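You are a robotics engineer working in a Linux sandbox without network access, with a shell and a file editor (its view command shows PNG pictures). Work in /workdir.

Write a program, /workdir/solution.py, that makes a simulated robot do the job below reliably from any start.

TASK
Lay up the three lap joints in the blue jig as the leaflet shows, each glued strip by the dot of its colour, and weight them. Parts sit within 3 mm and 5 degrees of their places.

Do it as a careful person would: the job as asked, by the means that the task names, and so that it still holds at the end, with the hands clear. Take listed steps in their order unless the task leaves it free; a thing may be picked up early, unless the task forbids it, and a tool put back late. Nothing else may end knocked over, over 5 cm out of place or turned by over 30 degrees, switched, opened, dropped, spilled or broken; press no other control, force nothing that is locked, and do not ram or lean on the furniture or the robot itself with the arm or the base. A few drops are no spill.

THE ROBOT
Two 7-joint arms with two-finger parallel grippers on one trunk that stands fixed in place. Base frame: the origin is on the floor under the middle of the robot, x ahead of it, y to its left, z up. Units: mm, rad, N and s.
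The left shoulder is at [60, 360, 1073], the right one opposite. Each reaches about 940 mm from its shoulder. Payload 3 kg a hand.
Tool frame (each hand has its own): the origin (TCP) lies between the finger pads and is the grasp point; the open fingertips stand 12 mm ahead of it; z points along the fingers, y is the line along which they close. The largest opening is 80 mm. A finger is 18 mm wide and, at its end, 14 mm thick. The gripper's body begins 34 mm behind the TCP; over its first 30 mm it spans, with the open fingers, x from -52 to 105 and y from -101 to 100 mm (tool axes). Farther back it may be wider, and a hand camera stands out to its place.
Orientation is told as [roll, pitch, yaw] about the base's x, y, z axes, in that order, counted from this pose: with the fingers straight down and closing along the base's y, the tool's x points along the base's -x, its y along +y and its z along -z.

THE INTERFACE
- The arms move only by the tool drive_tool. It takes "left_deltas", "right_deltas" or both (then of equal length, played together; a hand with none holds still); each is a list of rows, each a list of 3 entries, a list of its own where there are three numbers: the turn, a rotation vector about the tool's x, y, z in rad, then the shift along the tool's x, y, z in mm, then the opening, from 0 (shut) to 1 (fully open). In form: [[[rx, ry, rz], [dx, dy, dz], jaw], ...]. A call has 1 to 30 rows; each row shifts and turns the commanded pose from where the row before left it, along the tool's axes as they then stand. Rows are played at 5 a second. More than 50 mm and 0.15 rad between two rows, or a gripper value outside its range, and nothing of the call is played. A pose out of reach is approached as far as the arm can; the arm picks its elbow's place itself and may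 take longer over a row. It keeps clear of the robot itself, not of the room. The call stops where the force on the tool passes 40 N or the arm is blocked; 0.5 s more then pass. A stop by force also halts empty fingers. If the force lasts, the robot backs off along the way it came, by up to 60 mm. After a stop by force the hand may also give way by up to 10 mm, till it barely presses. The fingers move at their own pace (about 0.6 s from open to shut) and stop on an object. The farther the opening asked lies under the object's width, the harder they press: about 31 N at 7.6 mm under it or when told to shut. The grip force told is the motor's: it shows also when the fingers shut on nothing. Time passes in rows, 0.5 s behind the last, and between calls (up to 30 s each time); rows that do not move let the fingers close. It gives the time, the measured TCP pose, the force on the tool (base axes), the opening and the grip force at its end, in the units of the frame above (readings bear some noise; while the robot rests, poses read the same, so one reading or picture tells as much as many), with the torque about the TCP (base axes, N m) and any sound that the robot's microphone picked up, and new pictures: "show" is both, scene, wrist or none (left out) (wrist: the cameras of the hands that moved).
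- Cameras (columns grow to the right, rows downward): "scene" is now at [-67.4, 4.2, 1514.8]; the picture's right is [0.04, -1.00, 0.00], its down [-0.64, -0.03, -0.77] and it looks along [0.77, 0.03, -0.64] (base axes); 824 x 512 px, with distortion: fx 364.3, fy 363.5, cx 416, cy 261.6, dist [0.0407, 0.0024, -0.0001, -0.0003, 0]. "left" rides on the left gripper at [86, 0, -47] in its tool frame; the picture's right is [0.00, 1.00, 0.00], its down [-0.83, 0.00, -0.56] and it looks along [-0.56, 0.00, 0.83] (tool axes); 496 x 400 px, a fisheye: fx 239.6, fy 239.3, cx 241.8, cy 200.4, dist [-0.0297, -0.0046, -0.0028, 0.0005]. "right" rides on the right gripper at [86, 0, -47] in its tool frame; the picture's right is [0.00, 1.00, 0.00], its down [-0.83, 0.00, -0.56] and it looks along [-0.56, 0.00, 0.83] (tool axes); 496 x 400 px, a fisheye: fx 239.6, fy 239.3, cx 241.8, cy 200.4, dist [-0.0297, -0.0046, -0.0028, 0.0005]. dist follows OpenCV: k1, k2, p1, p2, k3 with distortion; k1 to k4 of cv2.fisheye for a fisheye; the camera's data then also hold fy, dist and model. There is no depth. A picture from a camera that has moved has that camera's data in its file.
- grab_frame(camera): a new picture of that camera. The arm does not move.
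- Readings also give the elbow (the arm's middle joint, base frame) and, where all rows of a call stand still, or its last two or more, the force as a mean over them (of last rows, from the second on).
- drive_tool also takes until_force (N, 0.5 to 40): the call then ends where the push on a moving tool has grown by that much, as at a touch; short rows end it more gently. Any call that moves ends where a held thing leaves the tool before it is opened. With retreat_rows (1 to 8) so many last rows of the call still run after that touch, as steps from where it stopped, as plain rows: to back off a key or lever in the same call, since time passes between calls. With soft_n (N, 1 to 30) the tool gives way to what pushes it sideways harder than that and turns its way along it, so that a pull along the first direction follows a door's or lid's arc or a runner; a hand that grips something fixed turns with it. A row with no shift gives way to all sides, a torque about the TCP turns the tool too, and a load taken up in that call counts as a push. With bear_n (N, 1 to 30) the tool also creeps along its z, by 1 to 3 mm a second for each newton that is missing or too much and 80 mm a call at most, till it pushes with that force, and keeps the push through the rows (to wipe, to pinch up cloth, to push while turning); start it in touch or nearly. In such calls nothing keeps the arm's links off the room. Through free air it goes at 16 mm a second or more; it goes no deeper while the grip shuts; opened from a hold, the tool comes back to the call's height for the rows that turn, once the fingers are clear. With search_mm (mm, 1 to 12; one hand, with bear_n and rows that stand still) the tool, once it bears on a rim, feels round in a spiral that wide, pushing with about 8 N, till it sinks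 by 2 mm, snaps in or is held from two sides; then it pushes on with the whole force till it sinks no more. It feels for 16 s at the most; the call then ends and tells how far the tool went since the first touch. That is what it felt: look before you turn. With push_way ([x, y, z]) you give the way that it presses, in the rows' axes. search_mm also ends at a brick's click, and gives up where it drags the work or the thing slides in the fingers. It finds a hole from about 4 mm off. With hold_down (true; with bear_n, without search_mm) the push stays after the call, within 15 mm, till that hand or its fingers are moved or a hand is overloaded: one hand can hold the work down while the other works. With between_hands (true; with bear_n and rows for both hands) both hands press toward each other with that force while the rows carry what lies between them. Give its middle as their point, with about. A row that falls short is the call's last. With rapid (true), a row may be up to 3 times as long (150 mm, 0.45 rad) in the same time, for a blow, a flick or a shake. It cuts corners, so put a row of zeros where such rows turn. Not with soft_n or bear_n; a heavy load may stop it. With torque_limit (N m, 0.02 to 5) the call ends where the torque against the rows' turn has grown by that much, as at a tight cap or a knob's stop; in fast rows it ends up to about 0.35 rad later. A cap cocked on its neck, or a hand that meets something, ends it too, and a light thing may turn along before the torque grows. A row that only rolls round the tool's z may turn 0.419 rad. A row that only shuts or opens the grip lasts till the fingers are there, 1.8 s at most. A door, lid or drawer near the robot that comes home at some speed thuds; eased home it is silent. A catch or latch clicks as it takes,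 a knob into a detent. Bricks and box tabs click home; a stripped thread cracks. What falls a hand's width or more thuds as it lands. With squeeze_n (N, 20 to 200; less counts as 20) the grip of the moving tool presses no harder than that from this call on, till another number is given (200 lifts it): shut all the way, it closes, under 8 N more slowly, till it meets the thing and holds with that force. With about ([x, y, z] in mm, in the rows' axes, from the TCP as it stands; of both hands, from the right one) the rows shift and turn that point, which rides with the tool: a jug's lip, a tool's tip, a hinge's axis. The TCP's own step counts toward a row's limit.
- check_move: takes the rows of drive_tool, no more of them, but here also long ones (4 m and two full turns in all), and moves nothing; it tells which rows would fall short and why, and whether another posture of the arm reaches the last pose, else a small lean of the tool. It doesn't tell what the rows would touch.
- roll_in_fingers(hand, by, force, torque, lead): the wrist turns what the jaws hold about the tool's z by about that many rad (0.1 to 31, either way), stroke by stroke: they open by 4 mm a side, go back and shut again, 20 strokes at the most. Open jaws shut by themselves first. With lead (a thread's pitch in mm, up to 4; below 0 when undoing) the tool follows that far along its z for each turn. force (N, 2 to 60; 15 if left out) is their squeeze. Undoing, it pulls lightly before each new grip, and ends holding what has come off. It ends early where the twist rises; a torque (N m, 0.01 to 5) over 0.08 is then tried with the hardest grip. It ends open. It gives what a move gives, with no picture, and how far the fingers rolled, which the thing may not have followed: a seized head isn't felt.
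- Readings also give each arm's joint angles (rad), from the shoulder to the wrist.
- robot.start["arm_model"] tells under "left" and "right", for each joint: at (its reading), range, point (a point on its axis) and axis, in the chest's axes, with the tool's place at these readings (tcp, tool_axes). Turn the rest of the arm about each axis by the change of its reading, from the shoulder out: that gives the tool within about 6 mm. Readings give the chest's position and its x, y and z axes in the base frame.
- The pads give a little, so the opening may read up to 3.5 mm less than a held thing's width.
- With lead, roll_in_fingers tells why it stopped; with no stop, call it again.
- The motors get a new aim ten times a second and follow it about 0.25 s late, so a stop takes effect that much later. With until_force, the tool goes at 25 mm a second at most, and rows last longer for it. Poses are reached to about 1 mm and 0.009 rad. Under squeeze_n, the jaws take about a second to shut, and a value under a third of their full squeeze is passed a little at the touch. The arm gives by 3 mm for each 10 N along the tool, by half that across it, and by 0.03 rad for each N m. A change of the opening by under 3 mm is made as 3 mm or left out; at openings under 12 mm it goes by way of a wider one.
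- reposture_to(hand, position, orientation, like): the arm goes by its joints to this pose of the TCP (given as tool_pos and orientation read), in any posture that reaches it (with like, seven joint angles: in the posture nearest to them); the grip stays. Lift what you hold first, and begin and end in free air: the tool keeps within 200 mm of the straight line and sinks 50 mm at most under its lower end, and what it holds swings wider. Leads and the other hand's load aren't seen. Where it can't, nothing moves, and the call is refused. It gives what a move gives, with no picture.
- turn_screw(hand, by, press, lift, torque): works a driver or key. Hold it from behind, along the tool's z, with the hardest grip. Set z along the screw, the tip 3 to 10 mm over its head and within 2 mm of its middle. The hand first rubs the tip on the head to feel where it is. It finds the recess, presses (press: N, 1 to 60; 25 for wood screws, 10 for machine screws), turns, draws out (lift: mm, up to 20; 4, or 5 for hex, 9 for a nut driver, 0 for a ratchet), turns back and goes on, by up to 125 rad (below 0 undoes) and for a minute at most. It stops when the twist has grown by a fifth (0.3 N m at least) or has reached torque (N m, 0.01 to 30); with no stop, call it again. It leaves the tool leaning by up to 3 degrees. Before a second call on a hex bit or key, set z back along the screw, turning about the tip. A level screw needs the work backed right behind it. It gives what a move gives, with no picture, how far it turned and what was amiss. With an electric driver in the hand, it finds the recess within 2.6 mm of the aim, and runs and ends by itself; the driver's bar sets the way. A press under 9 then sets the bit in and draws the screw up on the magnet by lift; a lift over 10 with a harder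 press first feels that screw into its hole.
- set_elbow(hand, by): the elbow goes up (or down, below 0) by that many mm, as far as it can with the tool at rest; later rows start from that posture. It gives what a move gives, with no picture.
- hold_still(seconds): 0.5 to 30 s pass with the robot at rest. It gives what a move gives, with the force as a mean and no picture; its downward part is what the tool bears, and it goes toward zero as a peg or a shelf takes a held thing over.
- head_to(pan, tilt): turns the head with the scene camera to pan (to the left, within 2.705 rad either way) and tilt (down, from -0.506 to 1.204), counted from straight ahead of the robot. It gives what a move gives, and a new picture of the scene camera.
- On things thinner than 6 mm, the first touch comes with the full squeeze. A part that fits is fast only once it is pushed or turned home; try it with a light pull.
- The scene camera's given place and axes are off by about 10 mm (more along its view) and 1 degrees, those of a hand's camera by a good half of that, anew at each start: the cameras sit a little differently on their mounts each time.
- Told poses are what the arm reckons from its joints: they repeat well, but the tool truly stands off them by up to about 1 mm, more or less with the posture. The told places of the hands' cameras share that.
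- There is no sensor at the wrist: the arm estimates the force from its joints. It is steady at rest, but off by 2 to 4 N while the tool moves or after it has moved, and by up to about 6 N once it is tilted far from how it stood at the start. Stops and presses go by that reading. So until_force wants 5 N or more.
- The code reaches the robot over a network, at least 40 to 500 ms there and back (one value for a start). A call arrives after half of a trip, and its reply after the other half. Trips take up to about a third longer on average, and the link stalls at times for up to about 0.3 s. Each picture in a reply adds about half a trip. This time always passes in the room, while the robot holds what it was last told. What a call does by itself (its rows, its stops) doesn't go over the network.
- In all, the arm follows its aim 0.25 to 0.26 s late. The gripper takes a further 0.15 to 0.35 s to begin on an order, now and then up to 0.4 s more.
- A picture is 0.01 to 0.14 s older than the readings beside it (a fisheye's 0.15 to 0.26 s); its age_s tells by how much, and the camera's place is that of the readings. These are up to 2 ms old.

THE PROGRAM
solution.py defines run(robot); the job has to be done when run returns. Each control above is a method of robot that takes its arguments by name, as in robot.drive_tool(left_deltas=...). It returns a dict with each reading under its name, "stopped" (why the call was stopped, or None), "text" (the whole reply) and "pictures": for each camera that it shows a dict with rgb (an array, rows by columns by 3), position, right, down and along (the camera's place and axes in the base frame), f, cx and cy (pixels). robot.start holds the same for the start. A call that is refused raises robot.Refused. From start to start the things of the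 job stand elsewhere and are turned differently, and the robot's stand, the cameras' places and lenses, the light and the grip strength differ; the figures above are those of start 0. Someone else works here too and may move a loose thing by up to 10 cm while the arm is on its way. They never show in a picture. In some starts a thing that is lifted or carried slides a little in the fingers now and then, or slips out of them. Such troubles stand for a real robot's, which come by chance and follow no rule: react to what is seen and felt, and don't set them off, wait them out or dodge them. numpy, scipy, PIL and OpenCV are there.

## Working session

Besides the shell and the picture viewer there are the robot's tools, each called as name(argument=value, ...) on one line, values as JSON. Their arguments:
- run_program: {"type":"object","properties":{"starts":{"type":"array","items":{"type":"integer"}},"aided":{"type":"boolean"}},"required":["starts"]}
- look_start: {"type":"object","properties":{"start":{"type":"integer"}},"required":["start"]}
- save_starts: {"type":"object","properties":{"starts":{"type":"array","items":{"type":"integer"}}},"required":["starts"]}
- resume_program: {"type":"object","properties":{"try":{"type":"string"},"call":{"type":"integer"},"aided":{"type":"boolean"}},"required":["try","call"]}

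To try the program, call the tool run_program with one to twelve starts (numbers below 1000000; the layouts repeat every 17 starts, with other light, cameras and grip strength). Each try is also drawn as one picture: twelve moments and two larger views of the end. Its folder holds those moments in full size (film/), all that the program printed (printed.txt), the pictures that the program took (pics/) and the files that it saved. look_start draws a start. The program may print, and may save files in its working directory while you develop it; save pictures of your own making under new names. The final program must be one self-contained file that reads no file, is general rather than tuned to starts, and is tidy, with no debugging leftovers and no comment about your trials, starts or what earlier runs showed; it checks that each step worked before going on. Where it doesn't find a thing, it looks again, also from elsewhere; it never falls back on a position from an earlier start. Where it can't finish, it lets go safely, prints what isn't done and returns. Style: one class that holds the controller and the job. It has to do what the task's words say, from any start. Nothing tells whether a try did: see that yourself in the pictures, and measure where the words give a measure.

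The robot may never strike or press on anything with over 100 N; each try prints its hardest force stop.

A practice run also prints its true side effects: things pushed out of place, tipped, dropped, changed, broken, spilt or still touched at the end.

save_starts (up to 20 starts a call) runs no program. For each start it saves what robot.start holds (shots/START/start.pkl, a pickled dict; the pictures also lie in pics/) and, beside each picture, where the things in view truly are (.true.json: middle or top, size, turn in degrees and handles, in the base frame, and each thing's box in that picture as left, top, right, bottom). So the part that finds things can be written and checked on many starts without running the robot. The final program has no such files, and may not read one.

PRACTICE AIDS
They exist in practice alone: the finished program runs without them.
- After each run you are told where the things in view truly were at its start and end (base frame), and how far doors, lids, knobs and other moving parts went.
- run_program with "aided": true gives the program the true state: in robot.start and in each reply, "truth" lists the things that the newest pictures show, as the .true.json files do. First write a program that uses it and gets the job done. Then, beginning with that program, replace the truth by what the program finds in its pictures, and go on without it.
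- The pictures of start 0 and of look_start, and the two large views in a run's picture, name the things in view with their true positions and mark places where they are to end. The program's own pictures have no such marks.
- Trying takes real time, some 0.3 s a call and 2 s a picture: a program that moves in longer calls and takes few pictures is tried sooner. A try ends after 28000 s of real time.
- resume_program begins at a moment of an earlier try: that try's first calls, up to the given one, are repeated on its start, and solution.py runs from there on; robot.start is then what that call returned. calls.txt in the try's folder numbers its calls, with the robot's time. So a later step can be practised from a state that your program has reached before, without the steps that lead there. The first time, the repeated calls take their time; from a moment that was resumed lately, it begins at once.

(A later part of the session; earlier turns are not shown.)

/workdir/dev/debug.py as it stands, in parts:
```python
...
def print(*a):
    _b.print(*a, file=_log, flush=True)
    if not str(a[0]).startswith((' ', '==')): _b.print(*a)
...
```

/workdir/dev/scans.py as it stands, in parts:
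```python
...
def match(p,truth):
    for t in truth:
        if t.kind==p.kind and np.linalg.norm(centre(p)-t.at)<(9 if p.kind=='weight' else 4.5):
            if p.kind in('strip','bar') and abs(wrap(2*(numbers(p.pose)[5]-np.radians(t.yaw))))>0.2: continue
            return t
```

```bash
cd /workdir && head -40 runs/019_start102/printed.txt | cut -c1-200; echo; head -40 runs/019_start104/printed.txt | cut -c1-200; head -30 runs/019_start102/calls.txt | cut -c1-200
```

```text
The three lap joints are laid up and weighted.

The three lap joints are laid up and weighted.
1 2.0 s drive_tool
2 4.7 s drive_tool
3 5.9 s head_to
4 10.4 s drive_tool
5 11.3 s drive_tool
6 15.6 s drive_tool
7 16.4 s drive_tool
8 21.3 s drive_tool
9 22.4 s drive_tool
10 26.8 s drive_tool
11 27.7 s drive_tool
12 31.1 s drive_tool
13 32.0 s drive_tool
14 36.2 s drive_tool
15 37.1 s drive_tool
16 42.0 s drive_tool
17 42.8 s drive_tool
18 47.3 s drive_tool
19 48.1 s drive_tool
20 51.2 s drive_tool
21 52.1 s drive_tool
22 54.2 s drive_tool
23 55.1 s drive_tool
24 64.8 s drive_tool
25 68.3 s drive_tool
26 69.2 s drive_tool
27 73.9 s drive_tool
28 74.8 s drive_tool
29 79.7 s drive_tool
30 80.5 s drive_tool
```

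```bash
cd /workdir && head -50 runs/019_start102/log.txt | cut -c1-200; echo; head -50 runs/019_start104/log.txt | cut -c1-200
```

```text
   t2.0 l [429.10 480.20 1129.30 | -0.1 -0.1 0.0] miss [-0.9  0.2 -0.7 -2.  -2.   0. ] F [0.2, 0.4, 1.0] w 79.9 sp 320  
   t4.7 r [429.40 -480.10 1130.00 | 0.2 -0.2 0.1] miss [-0.6 -0.1  0.   4.  -3.   2. ] F [1.7, -0.3, -0.1] w 79.9 sp 320  
   t10.4 r [684.70 36.20 1000.10 | -0.2 0.1 32.4] miss [-0.3 -0.   0.1 -3.   2.  -0. ] F [0.0, -1.6, -1.8] w 79.9 sp 54  
    v1 match [714.39 51.19 851.36 | 0.8 -0.0 -90.2] 0.91
   t15.6 r [687.20 33.80 965.40 | -0.1 17.2 124.1] miss [ 0.6  0.1  0.4 -2.   1.   1. ] F [0.2, -1.0, -0.8] w 79.9 sp 61  
    v2 match [648.98 70.35 851.19 | -0.2 0.6 -92.0] 0.94
   t21.3 r [573.40 21.60 960.90 | 0.2 -23.2 31.9] miss [ 0.4 -0.6  0.9  4.  -5.  -8. ] F [0.7, -0.2, -0.6] w 79.9 sp 240  
    v3 match [653.88 68.76 853.06 | 0.6 0.2 -92.4] 0.87
   t26.8 r [639.30 82.10 976.10 | 0.2 -0.0 -42.3] miss [ 0.3 -0.1  1.1  4.   0.  -3. ] F [-0.2, -1.3, -2.2] w 79.9 sp 70  
    v4 match [651.49 64.71 851.14 | 0.3 -0.6 -92.2] 0.97
   t31.1 r [635.70 53.10 1015.20 | 0.1 -0.1 35.6] miss [ 0.5  0.1  0.2  2.  -2.  -1.7] F [0.9, -1.5, -1.4] w 79.9 sp 82  
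    v5 match [653.44 68.57 851.35 | 0.7 0.1 -92.2] 0.96
   t36.2 r [653.70 68.10 980.50 | 0.1 17.0 127.5] miss [ 0.3 -0.5  0.5  2.  -3.   2.3] F [0.9, 1.2, -1.0] w 79.9 sp 66  
    v6 match [648.84 70.37 850.75 | -0.2 0.6 -92.0] 0.96
   t42.0 r [575.50 17.60 975.70 | 0.4 -23.3 35.2] miss [-0.2 -0.3  0.7  7.  -7.  -8.7] F [1.9, 1.6, -0.8] w 79.9 sp 240  
    v7 match [653.86 69.06 853.18 | 0.6 0.1 -92.4] 0.89
   t47.3 r [638.10 82.20 991.10 | 0.2 0.2 -39.1] miss [-0.2  0.6  1.1  3.   4.  -4.7] F [1.4, -0.6, -0.9] w 79.9 sp 68  
    v8 match [651.87 64.44 851.20 | 0.3 -0.6 -92.2] 0.97
  calibrated [649.61 67.49 853.81 | 0.0 -0.0 -91.9] res 0.12 [-0.65 0.44 -3.88 | 0.6 0.5 -0.0]
   t51.2 r [628.40 -223.20 999.30 | 0.5 5.6 0.0] miss [-1.2 -0.7 -0.5  8.  -2.   0. ] F [0.4, -1.0, -0.4] w 79.9 sp 184  
   t54.2 r [562.50 -249.30 978.90 | -0.1 -17.2 17.1] miss [-1.1 -0.2 -0.9 -2.   0.  -2. ] F [1.7, 0.7, -1.2] w 79.9 sp 342  
  detect [ 649.61 -222.51] v10 7.1s lacking []
      disc None False [723.98 -199.84 848.39 | 0.0 0.0 -0.0] sup 1.00 True
      disc None False [708.78 -308.98 848.75 | 0.0 0.0 -0.0] sup 1.00 True
      disc None False [716.29 -254.51 848.61 | 0.0 0.0 0.0] sup 1.00 True
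      weight None False [774.71 -318.29 905.57 | 0.0 0.0 0.0] sup 0.99 True
      weight None False [782.28 -263.56 905.34 | 0.0 0.0 0.0] sup 0.94 True
      weight None False [789.84 -208.86 905.51 | 0.0 0.0 -0.0] sup 0.93 True
      bar None False [656.65 -245.99 855.67 | 0.0 0.0 82.2] sup 0.89 True
   t64.8 r [428.90 -480.20 1128.30 | 0.4 -0.0 -0.2] miss [-1.1 -0.2 -1.7  7.   0.  -3. ] F [1.5, 0.4, -1.2] w 79.9 sp 320  
   t68.3 l [631.00 76.30 1000.30 | 0.1 -0.0 -26.4] miss [-0.7 -0.1  0.5  2.   0.  -0.5] F [-1.6, -0.1, 0.0] w 79.9 sp 154  
    v11 match [646.59 66.26 859.28 | 0.5 0.1 -92.5] 0.93
   t73.9 l [646.20 66.20 965.70 | 0.0 17.4 -118.1] miss [-0.4 -0.1  0.9  0.   4.  -0.5] F [-0.1, 1.5, 0.3] w 79.9 sp 143  
    v12 match [647.68 67.98 860.25 | -0.0 -0.4 -92.6] 0.97
   t79.7 l [566.00 107.60 960.10 | -0.1 -23.1 -26.4] miss [-1.1 -0.4  0.3 -2.  -3.  -0.5] F [1.2, 0.7, 0.4] w 79.9 sp 314  
    v13 match [644.82 67.13 858.38 | 0.5 0.3 -92.4] 0.93
   t84.6 l [630.90 52.60 974.30 | 0.3 0.1 48.0] miss [-0.6  0.4 -0.5  6.   2.  -2.5] F [-0.6, 2.8, 0.0] w 79.9 sp 147  
    v14 match [649.05 64.11 859.49 | -0.0 0.3 -92.5] 0.93
  calibrated [649.09 66.82 854.09 | 0.0 -0.0 -92.2] res 0.18 [1.95 -0.44 5.74 | 0.3 -0.1 -0.4]
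   t88.8 l [628.20 357.10 999.30 | -0.3 5.7 0.0] miss [-0.9  0.3 -0.8 -6.   0.   0. ] F [-0.2, 0.5, -0.2] w 79.9 sp 199  
   t92.0 l [562.30 330.30 980.10 | -0.3 -16.9 17.4] miss [-0.8  0.1  0.  -5.   5.   3. ] F [0.8, 2.3, -0.2] w 79.9 sp 348  
  detect [649.09 356.82] v16 7.5s lacking []
      strip orange True [669.52 396.00 848.48 | 0.0 0.0 91.9] sup 1.00 True
      strip green True [726.85 397.54 849.10 | 0.0 0.0 91.8] sup 1.00 True
      disc None False [723.98 -199.84 848.39 | 0.0 0.0 -0.0] sup 1.00 True
      disc None False [708.78 -308.98 848.75 | 0.0 0.0 -0.0] sup 1.00 True
      disc None False [716.29 -254.51 848.61 | 0.0 0.0 0.0] sup 1.00 True
      strip silver True [790.15 279.09 848.38 | 0.0 0.0 92.2] sup 1.00 True
      weight None False [774.71 -318.29 905.57 | 0.0 0.0 0.0] sup 0.99 True
      strip silver False [787.35 399.61 848.07 | 0.0 0.0 -88.2] sup 0.98 True

   t1.4 l [429.80 479.80 1129.00 | 0.1 0.1 0.1] miss [-0.2 -0.2 -1.   2.   2.   2. ] F [-0.7, 0.5, 0.8] w 80.0 sp 320  
   t3.0 r [429.90 -480.20 1129.70 | 0.2 0.1 0.1] miss [-0.1 -0.2 -0.3  4.   2.   2. ] F [-0.5, 0.1, 2.5] w 80.0 sp 319  
   t7.5 r [653.20 -169.20 1000.00 | 0.1 -0.0 17.8] miss [ 0.2 -0.1  0.   2.   0.  -0.4] F [-1.6, -1.0, 1.3] w 80.0 sp 168  
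    v1 match [694.88 -167.06 858.18 | -0.0 0.0 -172.4] 0.92
   t12.6 r [695.00 -167.70 964.60 | 0.1 16.9 109.7] miss [ 0.1 -0.6 -0.4  2.  -5.   2.6] F [0.2, 1.7, 1.1] w 80.0 sp 137  
    v2 match [731.20 -100.08 860.43 | -0.0 -0.2 -174.0] 0.93
   t18.7 r [645.40 -128.00 960.10 | 0.1 -22.9 17.8] miss [-0.1 -0.3  0.1  2.   0.  -1.4] F [0.7, 0.1, 2.0] w 80.0 sp 249  
    v3 match [718.12 -96.30 853.90 | 0.0 -0.2 -173.9] 0.90
   t23.9 r [706.80 -80.20 974.70 | 0.0 -0.2 -56.7] miss [-0.3 -0.6 -0.3  0.  -4.  -1.4] F [0.8, -0.3, 1.8] w 80.0 sp 93  
    v4 match [722.43 -84.75 858.09 | -0.1 0.1 -173.9] 0.91
   t28.1 r [703.50 -92.80 1014.70 | 0.0 -0.0 22.7] miss [-0.5 -0.4 -0.3  0.   0.   2.2] F [-0.2, 0.0, 0.2] w 80.0 sp 93  
    v5 match [719.19 -97.00 857.92 | 0.0 -0.1 -174.0] 0.91
   t33.2 r [718.90 -97.20 979.80 | 0.1 17.1 114.6] miss [-0.3 -0.2 -0.2  2.  -1.   6.2] F [0.0, 0.6, -0.2] w 80.0 sp 89  
    v6 match [731.51 -100.34 860.53 | 0.0 -0.2 -174.0] 0.96
   t38.9 r [647.60 -135.30 975.10 | 0.4 -22.9 22.3] miss [-0.8 -0.4  0.1  7.   0.  -4.8] F [-0.8, 0.6, 0.5] w 80.0 sp 248  
    v7 match [718.52 -97.26 853.55 | -0.0 -0.3 -173.9] 0.91
   t43.8 r [705.60 -81.70 989.80 | 0.1 0.3 -52.0] miss [-0.6 -0.2 -0.2  2.   5.  -0.8] F [0.2, 1.4, 0.8] w 80.0 sp 92  
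    v8 match [722.26 -85.35 858.08 | -0.0 0.0 -173.9] 0.90
  calibrated [728.32 -93.14 853.32 | 0.0 -0.0 -174.3] res 0.17 [0.98 4.88 9.29 | -0.2 -0.3 0.2]
   t47.9 r [707.70 -382.90 998.40 | 0.4 5.9 0.2] miss [-0.6  0.2 -0.9  7.   3.   4. ] F [0.0, 1.0, 1.2] w 80.0 sp 121  
   t50.8 r [641.20 -410.10 977.90 | 0.4 -17.5 17.2] miss [-1.1 -0.4 -1.4  7.  -6.   0. ] F [0.3, 0.9, 0.4] w 80.0 sp 270  
  detect [ 728.32 -383.14] v10 7.0s lacking []
      disc None False [700.15 -372.52 848.00 | 0.0 0.0 -0.0] sup 1.00 True
      disc None False [707.05 -427.35 847.80 | 0.0 0.0 0.2] sup 1.00 True
      disc None False [713.86 -481.98 847.84 | 0.0 0.0 -0.1] sup 1.00 True
      weight None False [779.61 -473.95 905.24 | 0.0 0.0 0.3] sup 0.97 True
      weight None False [766.50 -364.11 904.51 | 0.0 0.0 0.0] sup 0.97 True
      weight None False [773.21 -419.25 904.59 | 0.0 0.0 0.0] sup 0.94 True
      bar None False [647.12 -434.41 855.02 | 0.0 0.0 97.2] sup 0.86 True
   t61.1 r [429.30 -481.10 1128.90 | 0.2 -0.3 0.0] miss [-0.7 -1.1 -1.1  4.  -5.   0. ] F [0.0, 0.0, 1.7] w 80.0 sp 321  
   t65.2 l [673.30 -55.40 998.20 | 0.0 0.1 -34.1] miss [ 0.8 -0.1 -1.1  0.   2.   0.8] F [-0.5, -0.2, -1.0] w 80.0 sp 53  
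    v11 match [728.78 -87.88 854.47 | 0.1 0.1 -174.0] 0.91
   t70.3 l [675.80 -51.20 964.60 | 0.0 16.9 -125.7] miss [ 0.9  0.6  0.3  0.  -5.   1.8] F [-1.1, -0.8, -1.0] w 80.0 sp 60  
    v12 match [734.22 -94.13 855.36 | 0.2 -0.3 -174.1] 0.96
   t75.9 l [660.20 -43.50 959.40 | 0.0 -23.0 -34.0] miss [ 0.5  0.1  0.1  0.  -1.   2.8] F [-0.3, 1.1, -1.3] w 80.0 sp 156  
    v13 match [729.34 -88.04 852.61 | 0.2 0.0 -174.0] 0.92
   t80.8 l [665.30 -66.40 973.00 | 0.1 -0.1 40.4] miss [ 0.4 -0.1 -1.3  2.  -2.   0.8] F [-0.1, 0.4, -1.7] w 80.0 sp 58  
    v14 match [722.67 -92.04 854.07 | 0.1 0.2 -174.0] 0.91
  calibrated [728.56 -93.79 854.10 | 0.0 -0.0 -173.9] res 0.25 [-5.32 3.21 1.81 | 0.2 0.1 -0.1]
   t85.4 l [709.50 195.40 999.70 | -0.2 5.6 0.1] miss [ 0.9 -0.8 -0.4 -3.  -3.   2. ] F [0.6, 1.3, -0.7] w 80.0 sp 101  
   t89.1 l [643.50 169.60 978.90 | -0.4 -16.9 17.4] miss [ 0.9 -0.  -1.2 -7.   5.   4. ] F [0.3, -0.1, -0.6] w 80.0 sp 233  
  detect [728.56 196.21] v16 7.2s lacking []
      strip silver False [766.15 204.62 849.41 | 0.0 0.0 -91.7] sup 1.00 True
      strip silver True [762.41 84.87 849.99 | 0.0 0.0 89.0] sup 1.00 True
      strip orange True [651.01 208.46 847.93 | 0.0 0.0 88.4] sup 1.00 True
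      strip green True [709.09 206.42 847.72 | 0.0 0.0 88.4] sup 1.00 True
      disc None False [700.15 -372.52 848.00 | 0.0 0.0 -0.0] sup 1.00 True
      disc None False [707.05 -427.35 847.80 | 0.0 0.0 0.2] sup 1.00 True
      disc None False [713.86 -481.98 847.84 | 0.0 0.0 -0.1] sup 1.00 True
      weight None False [779.61 -473.95 905.24 | 0.0 0.0 0.3] sup 0.97 True
```

```bash
cd /workdir && awk '/== LAY plain silver/,/== LAY guide/' runs/019_start105/log.txt | cut -c1-190 | head -150
```

```text
== LAY plain silver strip
  TAKE left cost 12.2 grip [-3.18 0.00 5.78 | 0.0 -10.0 0.0] spins 0 0 part [769.94 197.42 848.62 | 0.0 0.0 -93.4]
   t381.8 r [709.60 -207.70 928.00 | 0.0 0.7 90.8] miss [ 0.3 -0.1  0.6  0.   3.3 -3.6] F [0.9, 0.0, 0.3] w 33.9 sp 136  
   t386.0 r [430.10 -480.30 1131.40 | -0.1 -0.1 -0.1] miss [ 0.1 -0.3  1.4 -2.  -1.  -2. ] F [0.5, 0.9, 0.5] w 80.0 sp 318  
   t387.0 l [432.20 481.70 1130.10 | -0.2 0.5 0.0] miss [ 2.2  1.7  0.1 -3.   9.   0. ] F [-0.4, 0.3, -0.4] w 79.7 sp 315  
   t391.6 l [770.70 201.30 926.30 | -0.5 -10.0 -93.2] miss [ 0.6  0.7 -2.4 -9.  -0.5  2.8] F [-1.3, 0.1, -1.2] w 34.2 sp 80  
    v66 fit strip [770.94 197.74 847.95 | -0.0 -0.1 -93.7] d [0.62 -0.02 -0.67 | -0.0 -0.1 -0.3] sup 1.00 [1. 1. 1. 1. 1.]
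   t395.6 l [771.20 200.00 876.30 | -0.1 -10.0 -93.7] miss [  0.1   0.4  -1.4 -10.7  -0.5   3.6] F [-0.4, 0.6, 0.9] w 34.2 sp 83  
    v67 fit strip [770.92 197.28 847.53 | 0.0 -0.2 -93.7] d [0.47 0.01 -0.41 | 0.0 -0.2 -0.0] sup 1.00 [1. 1. 1. 1. 1.]
   t398.2 l [771.30 200.10 864.10 | -0.1 -10.0 -93.8] miss [  0.2   0.5  -1.6 -10.7  -0.5   1.6] F [-1.2, -0.4, 2.3] w 34.2 sp 83  
   t400.2 l [771.50 200.30 852.80 | -0.1 -10.0 -93.7] miss [  0.4   0.7  -1.9 -10.7  -0.5   3.6] F [-0.8, 0.3, 2.0] w 34.2 sp 82  
   t401.7 l [771.40 200.30 852.70 | -0.1 -10.0 -93.7] miss [  0.3   0.7  -2.  -10.7  -0.5   3.6] F [-0.9, 0.2, 2.0] w 24.0 sp 82  
  taken
   t402.9 l [771.10 200.30 865.50 | -0.1 -10.0 -93.7] miss [ -0.    0.7  -1.1 -10.7  -0.5   3.6] F [-0.4, 0.6, -0.1] w 24.0 sp 83  
   t404.6 l [750.60 128.10 864.50 | -0.1 -9.9 -93.2] miss [0. 0. 0. 0. 0. 0.] F [-1.5, 1.5, -0.1] w 0.0 sp 87 NOT THERE stopped in row 5 (left hand): the held thing left the tool; the comman
   t406.0 l [750.50 127.90 929.10 | 0.0 -9.9 -93.2] miss [-0.1 -0.2  0.3  2.   0.   0. ] F [-0.7, -1.0, -0.7] w 0.0 sp 85  
   t410.6 l [735.30 148.80 999.80 | -0.2 5.6 0.2] miss [-1.1 -0.1  0.4 -4.  -2.   3. ] F [0.1, 0.9, -2.9] w 79.7 sp 65  
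   t414.1 l [670.00 121.70 979.30 | -0.2 -17.3 17.2] miss [-0.4 -0.6 -0.1 -3.  -2.   1. ] F [1.3, -0.3, 0.8] w 79.7 sp 191  
   t418.9 l [750.40 157.40 959.10 | 0.1 -0.2 -57.4] miss [-0.6  0.1 -0.3  2.  -4.  -2. ] F [-0.8, 0.4, 1.5] w 79.7 sp 82  
  detect [756.4 148.9] v70 7.2s lacking []
      strip silver False [753.57 171.77 843.39 | 18.6 -0.9 -90.9] sup 1.00 False
   !!no plan direct 3.7s
  TAKE leftaside cost 56.7 grip [26.00 1.96 6.03 | 18.0 -0.0 180.0] spins 0 0 part [753.57 171.77 844.01 | 18.6 -0.9 -90.9]
   t434.0 l [750.30 157.30 959.30 | 0.2 -0.3 -57.2] miss [-0.7 -0.  -0.1  3.  -5.   1. ] F [-0.8, 0.3, 1.6] w 79.7 sp 82  
   t439.9 l [752.10 145.80 928.10 | -0.7 1.0 89.4] miss [-1.  -0.1  0.2 -1.   3.1  4.2] F [1.1, 1.4, -0.2] w 33.9 sp 83  
    v71 fit strip [753.13 171.95 843.20 | 21.8 -0.8 -90.3] d [-0.18 -0.68 -0.63 | 3.2 0.2 0.5] sup 1.00 [1. 1. 1. 1. 1.]
   t444.2 l [753.30 145.90 872.20 | -3.7 0.9 89.6] miss [ 0.2  0.  -0.7 -0.7  1.1 -0.6] F [-1.1, 0.4, 0.6] w 33.9 sp 95  
    v72 fit strip [752.99 171.72 843.40 | 22.9 -0.7 -90.4] d [-1.79 -0.57 -1.05 | 1.1 0.1 -0.1] sup 0.96 [1.  1.  0.8 1.  1. ]
   t446.7 l [751.60 145.80 862.30 | -5.0 0.9 89.6] miss [-0.5 -0.1 -0.6  2.5  1.1 -0.6] F [0.2, 1.2, 1.0] w 33.9 sp 101  
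   t448.7 l [752.50 145.30 852.90 | -5.0 0.9 89.6] miss [-0.6 -0.6  1.   2.5  1.1 -0.6] F [0.6, 0.0, 3.7] w 33.9 sp 100  
   t454.6 l [754.40 145.10 862.30 | -5.3 1.2 89.6] miss [0. 0. 0. 0. 0. 0.] F [0.1, 1.4, 16.0] w 7.0 sp 100 NOT THERE None 
   t456.6 l [754.60 145.40 861.60 | -5.4 1.4 89.6] miss [ 0.2  0.3 -0.7 -2.   3.   0. ] F [-0.7, 0.2, -0.7] w 33.9 sp 100  
   t458.7 l [752.70 145.30 891.50 | -5.5 0.9 89.6] miss [0. 0. 0. 0. 0. 0.] F [-0.1, -0.1, -3.2] w 33.9 sp 102 NOT THERE None 
  TAKE FAILED
   t459.9 l [753.20 145.10 930.90 | -5.5 0.9 89.5] miss [ 0.5 -0.2  0.2  0.   0.  -2. ] F [-0.5, -0.8, -1.8] w 33.9 sp 99  
   t464.6 l [734.10 172.10 999.50 | 0.0 6.1 -0.2] miss [ 0.5  0.3  0.1  0.   7.  -4. ] F [-0.9, 0.1, -1.5] w 80.0 sp 70  
   t468.0 l [668.10 144.60 980.00 | 0.3 -17.0 16.9] miss [ 0.5 -0.6  0.6  5.   4.  -5. ] F [0.2, -0.4, -0.7] w 80.0 sp 200  
   t472.8 l [748.20 180.40 959.20 | -0.5 0.4 -57.4] miss [ 0.   0.2 -0.2 -9.   7.  -2. ] F [-0.6, 1.3, 0.9] w 80.0 sp 87  
  detect [753.57 171.77] v75 6.4s lacking []
      strip silver False [754.35 172.20 843.21 | 15.7 -0.7 -92.0] sup 1.00 False
   !!no plan direct 4.4s
  TAKE leftaside cost 60.6 grip [30.00 1.58 7.44 | 12.0 -0.0 180.0] spins 0 0 part [754.35 172.20 844.57 | 15.7 -0.7 -92.0]
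   t488.4 l [748.50 180.50 959.20 | -0.4 0.3 -57.2] miss [ 0.3  0.3 -0.2 -7.   5.   2. ] F [-0.8, 1.4, 0.7] w 80.0 sp 87  
   t494.1 l [753.20 142.20 929.20 | -3.3 0.7 88.2] miss [ 0.4 -0.1 -0.4  6.9 -0.9  4.7] F [-0.2, 0.9, 1.2] w 34.6 sp 90  
    v76 fit strip [754.07 171.74 843.73 | 19.5 -0.2 -91.8] d [-0.54 -0.48 -0.74 | 3.8 0.6 0.1] sup 1.00 [1. 1. 1. 1. 1.]
   t498.4 l [751.80 142.80 873.40 | -7.2 0.2 88.1] miss [-0.   0.5 -0.2  8.7 -0.2  2.7] F [-1.1, 0.3, -0.2] w 34.6 sp 107  
    v77 fit strip [754.11 172.28 843.22 | 21.5 0.1 -91.8] d [-0.54 -0.15 -0.48 | 2.0 0.3 -0.1] sup 0.98 [1.  1.  0.9 1.  1. ]
   t500.8 l [751.20 141.90 862.60 | -9.9 -0.3 88.1] miss [-0.6 -0.4 -0.   4.3 -0.5  2.7] F [-1.1, -0.2, 0.2] w 34.6 sp 115  
   t503.2 l [752.30 143.00 855.10 | -9.3 -0.3 88.1] miss [0. 0. 0. 0. 0. 0.] F [-1.4, 1.1, 0.7] w 34.6 sp 112 NOT THERE stopped in row 8 (left hand): the force on the tool changed by as much
  TAKE FAILED
   t504.6 l [751.70 143.00 932.00 | -9.3 -0.3 88.1] miss [-0.6  0.  -0.7  0.   0.   0. ] F [0.3, 0.7, -2.3] w 34.6 sp 111  
   t509.1 l [734.10 172.40 998.30 | -0.1 5.6 0.0] miss [-0.3  0.2 -1.1 -2.  -2.   0. ] F [0.6, -0.3, -1.7] w 80.0 sp 73  
   t512.4 l [667.40 145.40 978.50 | -0.3 -17.2 17.1] miss [-1.  -0.2 -0.9 -5.   0.  -2. ] F [1.1, -0.5, -0.4] w 80.0 sp 203  
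   t517.2 l [748.70 180.10 959.00 | 0.2 -0.1 -57.6] miss [-0.3 -0.5 -0.4  3.  -2.  -5. ] F [-0.2, 0.0, 0.7] w 80.0 sp 89  
  detect [754.35 172.2 ] v80 7.1s lacking []
      strip silver False [754.23 172.10 843.24 | 15.3 -0.6 -92.0] sup 1.00 False
   !!no plan direct 4.5s
  TAKE leftaside cost 62.1 grip [46.68 1.40 6.59 | 12.0 -4.9 179.0] spins 0 0 part [754.23 172.10 844.55 | 15.3 -0.6 -92.0]
   t533.5 l [748.70 180.70 959.10 | 0.3 -0.2 -57.4] miss [-0.3  0.1 -0.3  5.  -4.  -2. ] F [-0.5, -0.2, 0.4] w 80.0 sp 90  
   t539.6 l [752.10 125.60 930.20 | -3.5 -4.3 88.4] miss [-0.1  0.1  0.3 -3.5  1.1  1.6] F [-0.7, -0.5, -0.3] w 33.6 sp 81  
    v81 fit strip [754.06 171.90 843.76 | 19.0 -0.1 -91.8] d [-0.80 -0.37 -0.73 | 3.8 0.6 0.0] sup 1.00 [1. 1. 1. 1. 1.]
   t544.0 l [752.50 125.50 871.50 | -7.1 -4.8 88.9] miss [ 0.3 -0.  -0.4 -5.4  0.9  1.9] F [-0.1, -0.6, 0.7] w 33.6 sp 95  
    v82 fit strip [754.02 172.86 842.79 | 20.6 0.3 -91.8] d [-1.96 -0.38 -0.89 | 1.5 0.4 -0.1] sup 1.00 [1. 1. 1. 1. 1.]
   t546.5 l [751.60 126.30 860.70 | -8.7 -5.3 89.0] miss [ 0.4 -0.2 -0.2 -7.3  0.6  2.9] F [-0.9, -0.6, -0.5] w 33.6 sp 100  
   t548.9 l [751.50 126.30 855.40 | -8.6 -5.3 88.9] miss [0. 0. 0. 0. 0. 0.] F [0.1, -1.0, 0.9] w 33.6 sp 100 NOT THERE stopped in row 6 (left hand): the force on the tool changed by as much
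  TAKE FAILED
   t550.3 l [751.80 126.20 932.40 | -8.6 -5.3 88.9] miss [ 0.3 -0.1 -0.7  0.   0.   0. ] F [-0.6, -1.1, -0.6] w 33.6 sp 98  
   t554.9 l [734.70 171.50 999.10 | 0.1 5.8 -0.1] miss [ 0.5 -0.6 -0.3  1.   1.  -2. ] F [0.3, 0.1, -1.8] w 79.7 sp 71  
   t558.3 l [668.70 144.90 979.00 | -0.1 -17.0 17.0] miss [ 0.5 -0.6 -0.4 -2.   3.  -3. ] F [-0.8, 0.0, -0.4] w 79.7 sp 201  
   t563.1 l [750.10 180.30 958.50 | -0.4 -0.0 -57.3] miss [ 1.3 -0.2 -0.9 -7.   0.   0. ] F [0.2, -0.9, -0.3] w 79.7 sp 86  
  detect [754.23 172.1 ] v85 7.4s lacking []
      strip silver False [754.33 172.12 843.12 | 15.5 -0.8 -92.1] sup 1.00 False
   !!no plan direct 4.5s
  TAKE leftaside cost 69.7 grip [38.68 1.40 6.59 | 12.0 -4.9 179.0] spins 0 0 part [754.33 172.12 844.64 | 15.5 -0.8 -92.1]
   t580.0 l [749.80 180.10 958.80 | -0.3 -0.0 -57.2] miss [ 1.  -0.4 -0.6 -5.   0.   2. ] F [0.3, -0.6, -0.3] w 79.7 sp 87  
   t586.0 l [753.20 132.50 930.40 | -3.2 -4.1 88.1] miss [ 0.7 -1.1  0.4  4.4  1.7 -0.9] F [-1.2, 0.5, -0.7] w 34.2 sp 82  
    v86 fit strip [754.08 171.81 843.79 | 19.4 -0.1 -91.9] d [-0.69 -0.46 -0.76 | 3.9 0.7 0.1] sup 1.00 [1. 1. 1. 1. 1.]
   t590.4 l [751.10 132.90 871.80 | -7.3 -4.7 89.0] miss [-0.4 -0.7 -0.2  3.2  0.4 -3.4] F [-1.4, -0.8, -0.3] w 34.2 sp 99  
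    v87 fit strip [753.99 172.54 843.12 | 20.7 0.2 -91.8] d [-0.73 -0.32 -0.59 | 1.4 0.3 -0.1] sup 1.00 [1. 1. 1. 1. 1.]
   t592.9 l [752.50 134.00 861.20 | -8.6 -5.2 89.2] miss [ 0.  -0.6  0.2  6.4  0.1  0.6] F [-1.3, -0.4, 0.8] w 34.2 sp 102  
   t595.1 l [752.90 133.90 855.70 | -9.0 -5.2 88.7] miss [0. 0. 0. 0. 0. 0.] F [-0.7, -0.4, 0.2] w 34.2 sp 103 NOT THERE stopped in row 6 (left hand): the force on the tool changed by as muc
  TAKE FAILED
   t596.6 l [752.20 134.50 932.50 | -9.0 -5.2 88.6] miss [-0.7  0.6 -0.8  0.   0.  -2. ] F [0.8, -0.5, -0.3] w 34.2 sp 102  
   t601.2 l [733.60 172.70 999.70 | 0.1 5.6 -0.3] miss [-0.7  0.6  0.3  2.  -2.  -5. ] F [-0.9, 0.0, -0.4] w 80.0 sp 73  
   t604.6 l [668.30 146.10 979.20 | 0.0 -17.2 17.1] miss [-0.1  0.6 -0.2  0.   0.  -2. ] F [0.4, -1.5, 0.9] w 80.0 sp 202  
   t609.5 l [748.70 180.80 959.30 | 0.0 0.2 -57.2] miss [-0.2  0.3 -0.1  0.   4.   2. ] F [-0.7, 0.9, -0.3] w 80.0 sp 88  
  detect [754.33 172.12] v90 6.8s lacking []
      strip silver False [754.24 172.11 843.05 | 16.5 -0.6 -92.1] sup 1.00 False
   !!no plan direct 4.1s
   plan aside 3.3s
  TAKE leftaside cost 85.9 grip [22.00 1.58 7.44 | 12.0 -0.0 180.0] spins 0 0 part [754.24 172.11 844.24 | 16.5 -0.6 -92.1]
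   t626.0 l [748.90 181.00 959.50 | -0.1 0.2 -57.3] miss [-0.   0.5  0.1 -2.   4.   0. ] F [-0.4, 0.2, 0.1] w 80.0 sp 88  
   t632.0 l [752.30 151.00 929.40 | -4.5 0.6 87.9] miss [-0.5  0.8 -0.7 -1.3  0.1  0.6] F [-0.4, -0.1, -0.3] w 34.6 sp 98  
    v91 fit strip [753.99 172.01 843.54 | 19.5 -0.1 -91.9] d [-0.89 -0.43 -0.60 | 3.0 0.5 0.1] sup 1.00 [1. 1. 1. 1. 1.]
   t636.3 l [752.70 150.30 873.40 | -7.2 0.1 88.2] miss [-0.1  1.1 -0.7  4.   0.9 -3.1] F [-0.3, -1.8, 0.0] w 34.6 sp 108  
    v92 fit strip [753.96 172.48 842.98 | 20.5 0.3 -91.9] d [-0.47 -0.23 -0.51 | 1.0 0.4 -0.2] sup 0.99 [1. 1. 1. 1. 1.]
   t638.8 l [751.50 150.10 862.90 | -8.3 -0.4 88.3] miss [-0.3  0.9 -0.2  2.5  0.6 -1.1] F [-1.1, -0.2, -0.6] w 34.6 sp 112  
   t641.3 l [752.00 149.40 854.40 | -8.2 -0.4 88.2] miss [0. 0. 0. 0. 0. 0.] F [0.1, -0.5, -0.8] w 34.2 sp 111 NOT THERE stopped in row 8 (left hand): the force on the tool changed by as muc
  TAKE FAILED
   t642.7 l [751.10 149.80 932.20 | -8.2 -0.4 88.2] miss [-0.9  0.4  0.   0.   0.   0. ] F [0.2, 0.4, -1.4] w 34.6 sp 110  
   t647.0 l [733.40 172.80 998.90 | 0.0 5.5 0.1] miss [-0.8  0.7 -0.5  0.  -4.   2. ] F [-0.3, 0.9, -2.0] w 79.7 sp 74  
   t650.4 l [668.50 146.10 979.30 | -0.1 -17.6 17.3] miss [ 0.2  0.6 -0.1 -2.  -7.   2. ] F [1.5, 0.4, 0.2] w 79.7 sp 203  
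   t655.2 l [748.30 181.30 959.70 | 0.2 0.1 -57.1] miss [-0.5  0.8  0.3  4.   2.   3. ] F [-1.9, 0.6, -0.4] w 79.7 sp 90  
  detect [754.24 172.11] v95 6.7s lacking []
      strip silver False [753.60 171.99 839.26 | 0.0 0.0 -92.3] sup 1.00 True
   plan direct 3.2s
  TAKE leftaside cost 80.0 grip [22.00 0.00 10.20 | 0.0 -0.0 180.0] spins 0 0 part [753.60 171.99 839.26 | 0.0 0.0 -92.3]
   t669.9 l [748.40 181.50 959.60 | 0.3 0.1 -57.0] miss [-0.4  1.   0.2  5.   2.   5. ] F [-1.6, 0.8, -0.3] w 79.7 sp 90  
   t675.5 l [752.60 151.10 927.20 | 0.0 -0.1 87.9] miss [-0.1  1.1 -0.2  0.  -2.   3.5] F [0.4, 0.6, -0.5] w 33.6 sp 81  
    v96 fit strip [753.49 172.41 838.92 | 0.0 0.0 -92.1] d [-0.41 -0.13 -0.35 | 0.0 0.0 0.2] sup 1.00 [1. 1. 1. 1. 1.]
   t679.8 l [752.30 150.80 871.10 | 0.0 -0.0 87.7] miss [-0.4  0.8 -0.3  0.   0.   0.5] F [1.0, 0.4, 0.5] w 33.6 sp 84  
    v97 fit strip [753.62 172.76 838.50 | 0.0 -0.1 -92.1] d [-0.36 0.12 -0.42 | 0.0 -0.1 -0.1] sup 1.00 [1. 1. 1. 1. 1.]
   t682.4 l [752.50 150.80 859.80 | 0.0 -0.0 87.7] miss [-0.2  0.8  0.4  0.   0.   0.5] F [-0.6, 0.2, 1.3] w 33.6 sp 84  
   t685.0 l [752.60 150.90 850.30 | 0.0 -0.0 87.7] miss [0. 0. 0. 0. 0. 0.] F [-0.3, 0.4, 0.7] w 33.6 sp 84 NOT THERE stopped in row 8 (left hand): the force on the tool changed by as much a
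   t686.2 l [752.50 150.90 850.30 | 0.0 -0.0 87.7] miss [-0.1  0.   0.   0.   0.   0. ] F [-0.2, 0.3, 0.6] w 23.7 sp 84  
  taken
   !!set aside
   t687.8 l [752.30 150.70 872.90 | 0.0 -0.0 87.7] miss [-0.3 -0.2 -0.3  0.   0.   0. ] F [0.9, 0.5, -2.4] w 23.7 sp 84  
   t688.9 l [752.20 150.80 872.70 | 0.0 -0.0 87.7] miss [-0.3 -0.1 -0.5  0.   0.   0. ] F [0.9, 0.5, -2.4] w 23.7 sp 84  
    v98 fit strip [752.39 172.81 861.24 | -0.1 -0.3 -92.5] d [-0.11 -0.69 0.35 | -0.1 -0.3 -0.2] sup 0.89 [0.9 0.9 1.  1.  0.6]
    v98 fit strip [752.39 172.81 861.24 | -0.1 -0.3 -92.5] d [-0.11 -0.69 0.35 | -0.1 -0.3 -0.2] sup 0.89 [0.9 0.9 1.  1.  0.6]
   t691.1 l [752.20 150.80 872.70 | 0.0 -0.0 87.7] miss [-0.3 -0.1 -0.5  0.   0.   0. ] F [0.8, 0.6, -2.3] w 23.7 sp 84  
   t697.0 l [648.30 107.30 875.00 | 0.2 -0.1 -93.1] miss [ 0.6 -0.2 -0.7  3.   3.8  5.5] F [0.3, 0.9, -0.2] w 23.7 sp 168  
   t698.0 l [647.30 107.10 871.00 | 0.2 -0.1 -93.5] miss [ 0.6 -0.4 -0.7  3.   2.8  7.2] F [-0.8, 0.9, 0.6] w 23.7 sp 169  
   t700.9 l [647.90 106.60 858.20 | 0.4 -0.4 -94.1] miss [0. 0. 0. 0. 0. 0.] F [-0.2, -0.2, -0.1] w 23.7 sp 169 NOT THERE stopped in row 11 (left hand): the force on the tool changed by as m
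   t702.3 l [647.00 106.70 858.10 | 0.4 -0.4 -94.1] miss [-0.9  0.1 -0.1  0.   0.   0. ] F [-0.1, 0.2, -0.3] w 33.9 sp 170  
   t704.3 l [646.90 107.60 898.40 | 0.4 -0.4 -94.1] miss [-1.   1.   0.2  0.   0.   0. ] F [-0.1, -0.8, -1.2] w 33.9 sp 169  
   t705.5 l [647.30 108.10 927.60 | 0.4 -0.4 -94.1] miss [-0.6  1.5 -0.6  0.   0.   0. ] F [1.6, -0.4, -2.2] w 33.9 sp 167  
   t710.1 l [627.10 107.50 999.80 | 0.2 6.0 0.4] miss [-0.6  0.   0.4  4.   5.   7. ] F [0.0, -0.3, -0.7] w 79.7 sp 148  
   t713.7 l [561.40 80.80 979.40 | 0.1 -17.1 17.4] miss [-0.3 -0.1  0.   2.   2.   4. ] F [0.8, -0.8, -0.4] w 79.7 sp 263  
   t718.5 l [641.50 115.80 959.40 | -0.2 0.6 -57.2] miss [-0.8 -0.1  0.  -3.  10.   1. ] F [-2.6, -0.9, 0.4] w 79.7 sp 167  
  detect [647.73 107.47] v101 8.0s lacking []
  TAKE right cost 10.3 grip [14.00 0.00 4.40 | 0.0 -0.0 0.0] spins 0 0 part [644.63 84.28 847.37 | 0.0 -0.0 86.0]
   t732.5 l [427.50 478.80 1131.90 | -0.1 0.2 0.3] miss [-2.5 -1.2  1.9 -2.   3.   5. ] F [-0.1, -1.2, -0.9] w 79.7 sp 319  
   t733.5 r [430.30 -479.90 1131.00 | -0.2 0.1 0.1] miss [ 0.3  0.1  1.  -3.   2.   2. ] F [0.2, 1.1, 0.3] w 80.0 sp 318  
   t738.8 r [644.30 97.80 925.20 | 0.2 0.2 86.1] miss [-1.3 -0.4 -2.2  3.   4.   0.2] F [0.7, 0.8, 1.0] w 34.2 sp 61  
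    v102 fit strip [643.99 85.27 846.94 | -0.0 -0.0 85.8] d [-0.05 -0.29 -0.43 | -0.0 -0.0 -0.2] sup 1.00 [1. 1. 1. 1. 1.]
   t742.9 r [645.00 99.40 872.90 | 0.1 -0.0 86.0] miss [-1.6 -0.8 -2.5  2.   0.  -0.8] F [-0.3, 1.0, -1.3] w 34.2 sp 63  
    v103 fit strip [643.92 85.46 847.24 | -0.0 -0.1 85.8] d [0.18 0.08 -0.13 | -0.0 -0.1 -0.1] sup 1.00 [1. 1. 1. 1. 1.]
   t745.3 r [645.10 99.40 862.50 | 0.1 -0.0 86.0] miss [-1.5 -0.8 -2.9  2.   0.  -0.8] F [-0.3, 1.6, 1.0] w 34.2 sp 63  
   t747.3 r [645.40 99.00 852.50 | 0.1 -0.0 86.0] miss [-1.2 -1.2 -1.9  2.   0.  -0.8] F [1.1, 1.4, 0.3] w 34.2 sp 63  
   t748.7 r [645.40 99.00 852.60 | 0.1 -0.0 86.0] miss [-1.2 -1.2 -1.8  2.   0.  -0.8] F [1.0, 1.4, 0.4] w 23.7 sp 63  
  taken
   t750.1 r [645.40 99.30 864.40 | 0.1 -0.0 86.0] miss [-1.2 -0.9 -2.2  2.   0.  -0.8] F [1.1, 1.2, -1.1] w 23.7 sp 63  
   t755.8 r [658.40 -207.20 885.80 | -0.1 -0.3 -89.8] miss [-0.7 -0.7 -0.5 -2.  -5.   6.2] F [0.4, 0.3, -0.5] w 23.7 sp 189  
    v104 fit strip [658.82 -194.72 879.74 | -0.3 -1.7 -89.9] d [0.91 0.28 -0.26 | -0.2 -1.4 -0.1] sup 0.95 [1.  1.  0.8 1.  1. ]
    v104 fit strip [658.82 -194.72 879.74 | -0.3 -1.7 -89.9] d [0.91 0.28 -0.26 | -0.2 -1.4 -0.1] sup 0.95 [1.  1.  0.8 1.  1. ]
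    v104 fit close jig [709.97 -149.11 853.55 | -0.0 -0.1 -90.0] d [-0.13 0.75 0.01 | -0.0 -0.1 0.1] sup 0.87 16
   t758.2 r [659.30 -205.70 874.80 | 0.3 1.4 -90.2] miss [-0.8 -1.2 -1.5 -3.7 -2.2 -0.8] F [0.5, 0.8, -0.4] w 23.7 sp 191  
    v105 fit strip [659.58 -192.58 870.28 | 0.3 0.2 -90.3] d [0.91 0.22 -0.09 | -0.1 -1.2 -0.3] sup 1.00 [1. 1. 1. 1. 1.]
```

```bash
cd /workdir && cat > dev/takes.py <<'EOF'
import sys,glob,re
rows=[]
for d in sorted(glob.glob('/workdir/runs/*')):
    n=int(d.split('/')[-1][:3])
    if n<int(sys.argv[1]): continue
    try: L=open(d+'/log.txt').read().split('\n')
    except: continue
    seat=None;cur=None
    for l in L:
        if l.startswith('== LAY'): seat=l[7:]
        m=re.match(r'  TAKE (\w+) cost ([\d.]+) grip \[(.*?)\] spins .* part \[(.*?)\]',l)
        if m:
            g=[float(x) for x in m[3].replace('|','').split()]; p=[float(x) for x in m[4].replace('|','').split()]
            cur=(d.split('/')[-1],seat,m[1],float(m[2]),g,p)
        if cur and l.startswith(('  taken','  TAKE FAILED')):
            rows.append(cur+(l.startswith('  taken'),)); cur=None
        if l.startswith('  DRAG'): rows.append((d.split('/')[-1],seat,'DRAG '+l[6:110],0,None,None,None))
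for r in rows:
    if r[4] is None: print(r[0],r[1],r[2]); continue
    if 'strip' not in r[1] and 'disc' not in r[1]: continue
    p=r[5]
    if abs(p[3])>4 or abs(p[4])>4 or r[3]>30:
        print(r[0],r[1][:16],r[2],'c%.0f'%r[3],'o%.0f d%.1f r%.0f p%.0f'%(r[4][0],r[4][2],r[4][3],r[4][4]),'| z%.0f roll%.0f pitch%.0f'%(p[2],p[3],p[4]),'OK' if r[6] else 'FAIL')
EOF
python dev/takes.py 14
```

```text
015_start6 plain green stri right c38 o12 d10.9 r3 p10 | z844 roll24 pitch7 FAIL
015_start6 plain green stri right c21 o10 d7.0 r7 p-0 | z842 roll16 pitch7 OK
015_start7 glued orange str left c47 o49 d11.6 r0 p10 | z840 roll-1 pitch1 OK
015_start7 disc of the silv right c41 o-3 d11.6 r0 p15 | z841 roll1 pitch2 FAIL
015_start7 disc of the silv right c48 o-2 d11.1 r0 p10 | z841 roll0 pitch0 FAIL
015_start7 disc of the silv right c56 o-2 d11.1 r0 p10 | z841 roll-1 pitch1 FAIL
015_start7 disc of the silv right c64 o-2 d11.1 r0 p10 | z841 roll0 pitch0 FAIL
015_start7 disc of the silv right c72 o-2 d11.1 r0 p10 | z841 roll0 pitch0 FAIL
015_start7 disc of the silv right c80 o-2 d11.1 r0 p10 | z841 roll0 pitch0 FAIL
015_start7 disc of the silv right c63 o-1 d12.6 r0 p30 | z840 roll0 pitch0 OK
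016_start0 disc of the silv right c33 o0 d9.7 r0 p-0 | z833 roll0 pitch-0 OK
016_start0 disc of the silv right c15 o-2 d8.1 r0 p-15 | z852 roll10 pitch26 OK
016_start0 plain green stri left c46 o-28 d11.0 r5 p15 | z840 roll2 pitch-7 OK
016_start0 plain orange str left c40 o-3 d11.6 r0 p-10 | z848 roll0 pitch-0 OK
016_start6 glued green stri left c41 o-25 d10.9 r0 p5 | z853 roll-2 pitch4 OK
016_start6 glued green stri left c9 o7 d7.3 r-3 p-10 | z846 roll-6 pitch-6 FAIL
016_start6 glued orange str left c10 o11 d7.3 r0 p-5 | z843 roll2 pitch-6 FAIL
016_start6 glued orange str left c38 o15 d10.9 r0 p5 | z841 roll2 pitch2 OK
016_start6 glued orange str left c18 o11 d7.3 r0 p-5 | z843 roll2 pitch-6 FAIL
016_start6 disc of the oran right c34 o0 d9.7 r0 p-0 | z847 roll0 pitch0 OK
016_start6 disc of the oran right c34 o0 d9.7 r0 p-0 | z848 roll0 pitch0 OK
016_start6 disc of the silv right c33 o0 d9.7 r0 p-0 | z840 roll0 pitch0 OK
016_start6 plain silver str right c35 o17 d6.6 r-12 p5 | z866 roll-28 pitch6 FAIL
017_start53 glued green stri right c34 o24 d8.9 r4 p40 | z848 roll0 pitch-0 OK
017_start53 glued green stri right c34 o4 d8.2 r-6 p-25 | z848 roll0 pitch-0 OK
018_start10 glued silver str left c3 o14 d4.4 r0 p-0 | z845 roll-2 pitch4 OK
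018_start10 disc of the green joint DRAG  [-60.  -1.   0.] right [798.40 -86.15 846.92 | 0.0 -0.0 -89.3] part [802.96 -91.12 837.52 | -21.7 -7.4 
018_start10 disc of the gree rightaside c38 o0 d9.7 r0 p-0 | z833 roll0 pitch-0 OK
018_start10 disc of the green joint DRAG  [-52. -14.   0.] right [792.22 -87.48 845.10 | 0.0 -0.0 -89.8] part [792.22 -87.48 833.10 | 0.0 -0.0 0.
018_start10 disc of the gree right c48 o1 d10.4 r0 p-5 | z833 roll0 pitch-0 OK
018_start10 disc of the silv right c76 o0 d12.7 r0 p35 | z841 roll0 pitch-0 OK
018_start10 plain orange strip DRAG  [-20.  50.   0.] left [748.37 102.78 870.46 | 0.0 -0.0 -68.7] part [748.37 102.78 858.46 | 15.7 -5.9 -6
018_start10 plain orange str leftaside c41 o-49 d6.2 r13 p20 | z853 roll13 pitch-6 OK
018_start10 plain orange str right c28 o47 d8.9 r0 p-20 | z845 roll10 pitch-11 OK
018_start10 plain silver str left c40 o26 d10.2 r0 p-0 | z841 roll0 pitch-0 OK
018_start3 glued orange str right c36 o-2 d10.0 r0 p-10 | z845 roll-6 pitch14 OK
018_start3 disc of the green joint DRAG  [-24.   1.   0.] right [720.18 -494.53 853.30 | 0.0 -0.0 -2.2] part [720.39 -489.13 841.30 | 0.0 0.0 -2
018_start3 disc of the gree right c43 o-1 d10.4 r0 p5 | z841 roll0 pitch0 OK
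018_start3 disc of the silver joint DRAG  [-12.  -2.   0.] right [720.66 -438.08 852.59 | 0.0 -0.0 -3.4] part [720.66 -438.08 840.59 | 0.0 0.0 -3
018_start3 disc of the silv right c35 o0 d9.7 r0 p-0 | z841 roll0 pitch0 OK
018_start3 plain orange str right c19 o8 d7.4 r5 p-15 | z848 roll7 pitch-17 OK
018_start8 glued green strip DRAG  [ -0. -90.   0.] left [709.77 263.26 860.87 | 0.0 -0.0 -90.0] part [714.76 243.22 846.59 | 27.1 0.8 90.
018_start8 glued orange str leftaside c79 o47 d5.1 r-25 p-4 | z853 roll-29 pitch-1 FAIL
018_start8 glued orange strip DRAG  [-12.   3.   0.] right [694.06 28.27 869.55 | 0.0 -0.0 30.7] part [694.06 28.27 857.55 | -85.9 -0.1 90.
018_start8 glued silver str left c12 o42 d6.6 r0 p-0 | z853 roll-16 pitch1 FAIL
018_start8 disc of the gree right c50 o-2 d11.1 r0 p10 | z842 roll0 pitch0 OK
018_start8 disc of the oran right c33 o0 d9.7 r0 p-0 | z833 roll0 pitch0 OK
018_start8 disc of the silv right c33 o0 d9.7 r0 p-0 | z841 roll0 pitch0 OK
018_start8 plain green stri right c6 o10 d5.9 r-3 p-0 | z852 roll-6 pitch-13 OK
018_start9 glued orange str left c3 o14 d4.4 r0 p-0 | z845 roll2 pitch4 OK
018_start9 disc of the silv right c37 o0 d9.7 r0 p-0 | z847 roll0 pitch0 OK
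018_start9 plain green strip DRAG  [  4. -30.   0.] left [683.51 151.50 852.10 | 0.0 -0.0 7.3] part [683.51 151.50 840.10 | 0.0 0.0 -82.7]
018_start9 plain green stri right c37 o47 d8.9 r0 p20 | z840 roll0 pitch-0 OK
018_start9 plain orange str right c17 o11 d7.3 r-3 p-10 | z848 roll-6 pitch-17 OK
018_start9 plain silver str leftaside c8 o-21 d6.7 r3 p-5 | z852 roll27 pitch-7 OK
018_start9 weight on the silver joint DRAG  [-24.  19.   0.] right [758.58 -389.55 879.00 | 0.0 -0.0 51.9] part [756.47 -404.40 852.29 | -178.7 89.
018_start9 weight on the silver joint DRAG  [-24.   1.   0.] right [754.27 -379.20 878.84 | 0.0 -0.0 41.7] part [757.32 -393.88 852.30 | -123.4 89.
018_start9 weight on the silver joint DRAG  [-32. -16.   0.] right [764.25 -348.20 879.15 | 0.0 -0.0 56.1] part [755.88 -360.64 853.01 | -0.7 88.6 
019_start105 plain silver str leftaside c57 o26 d6.0 r18 p-0 | z844 roll19 pitch-1 FAIL
019_start105 plain silver str leftaside c61 o30 d7.4 r12 p-0 | z845 roll16 pitch-1 FAIL
019_start105 plain silver str leftaside c62 o47 d6.6 r12 p-5 | z845 roll15 pitch-1 FAIL
019_start105 plain silver str leftaside c70 o39 d6.6 r12 p-5 | z845 roll16 pitch-1 FAIL
019_start105 plain silver str leftaside c86 o22 d7.4 r12 p-0 | z844 roll16 pitch-1 FAIL
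019_start105 plain silver str leftaside c80 o22 d10.2 r0 p-0 | z839 roll0 pitch0 OK
```

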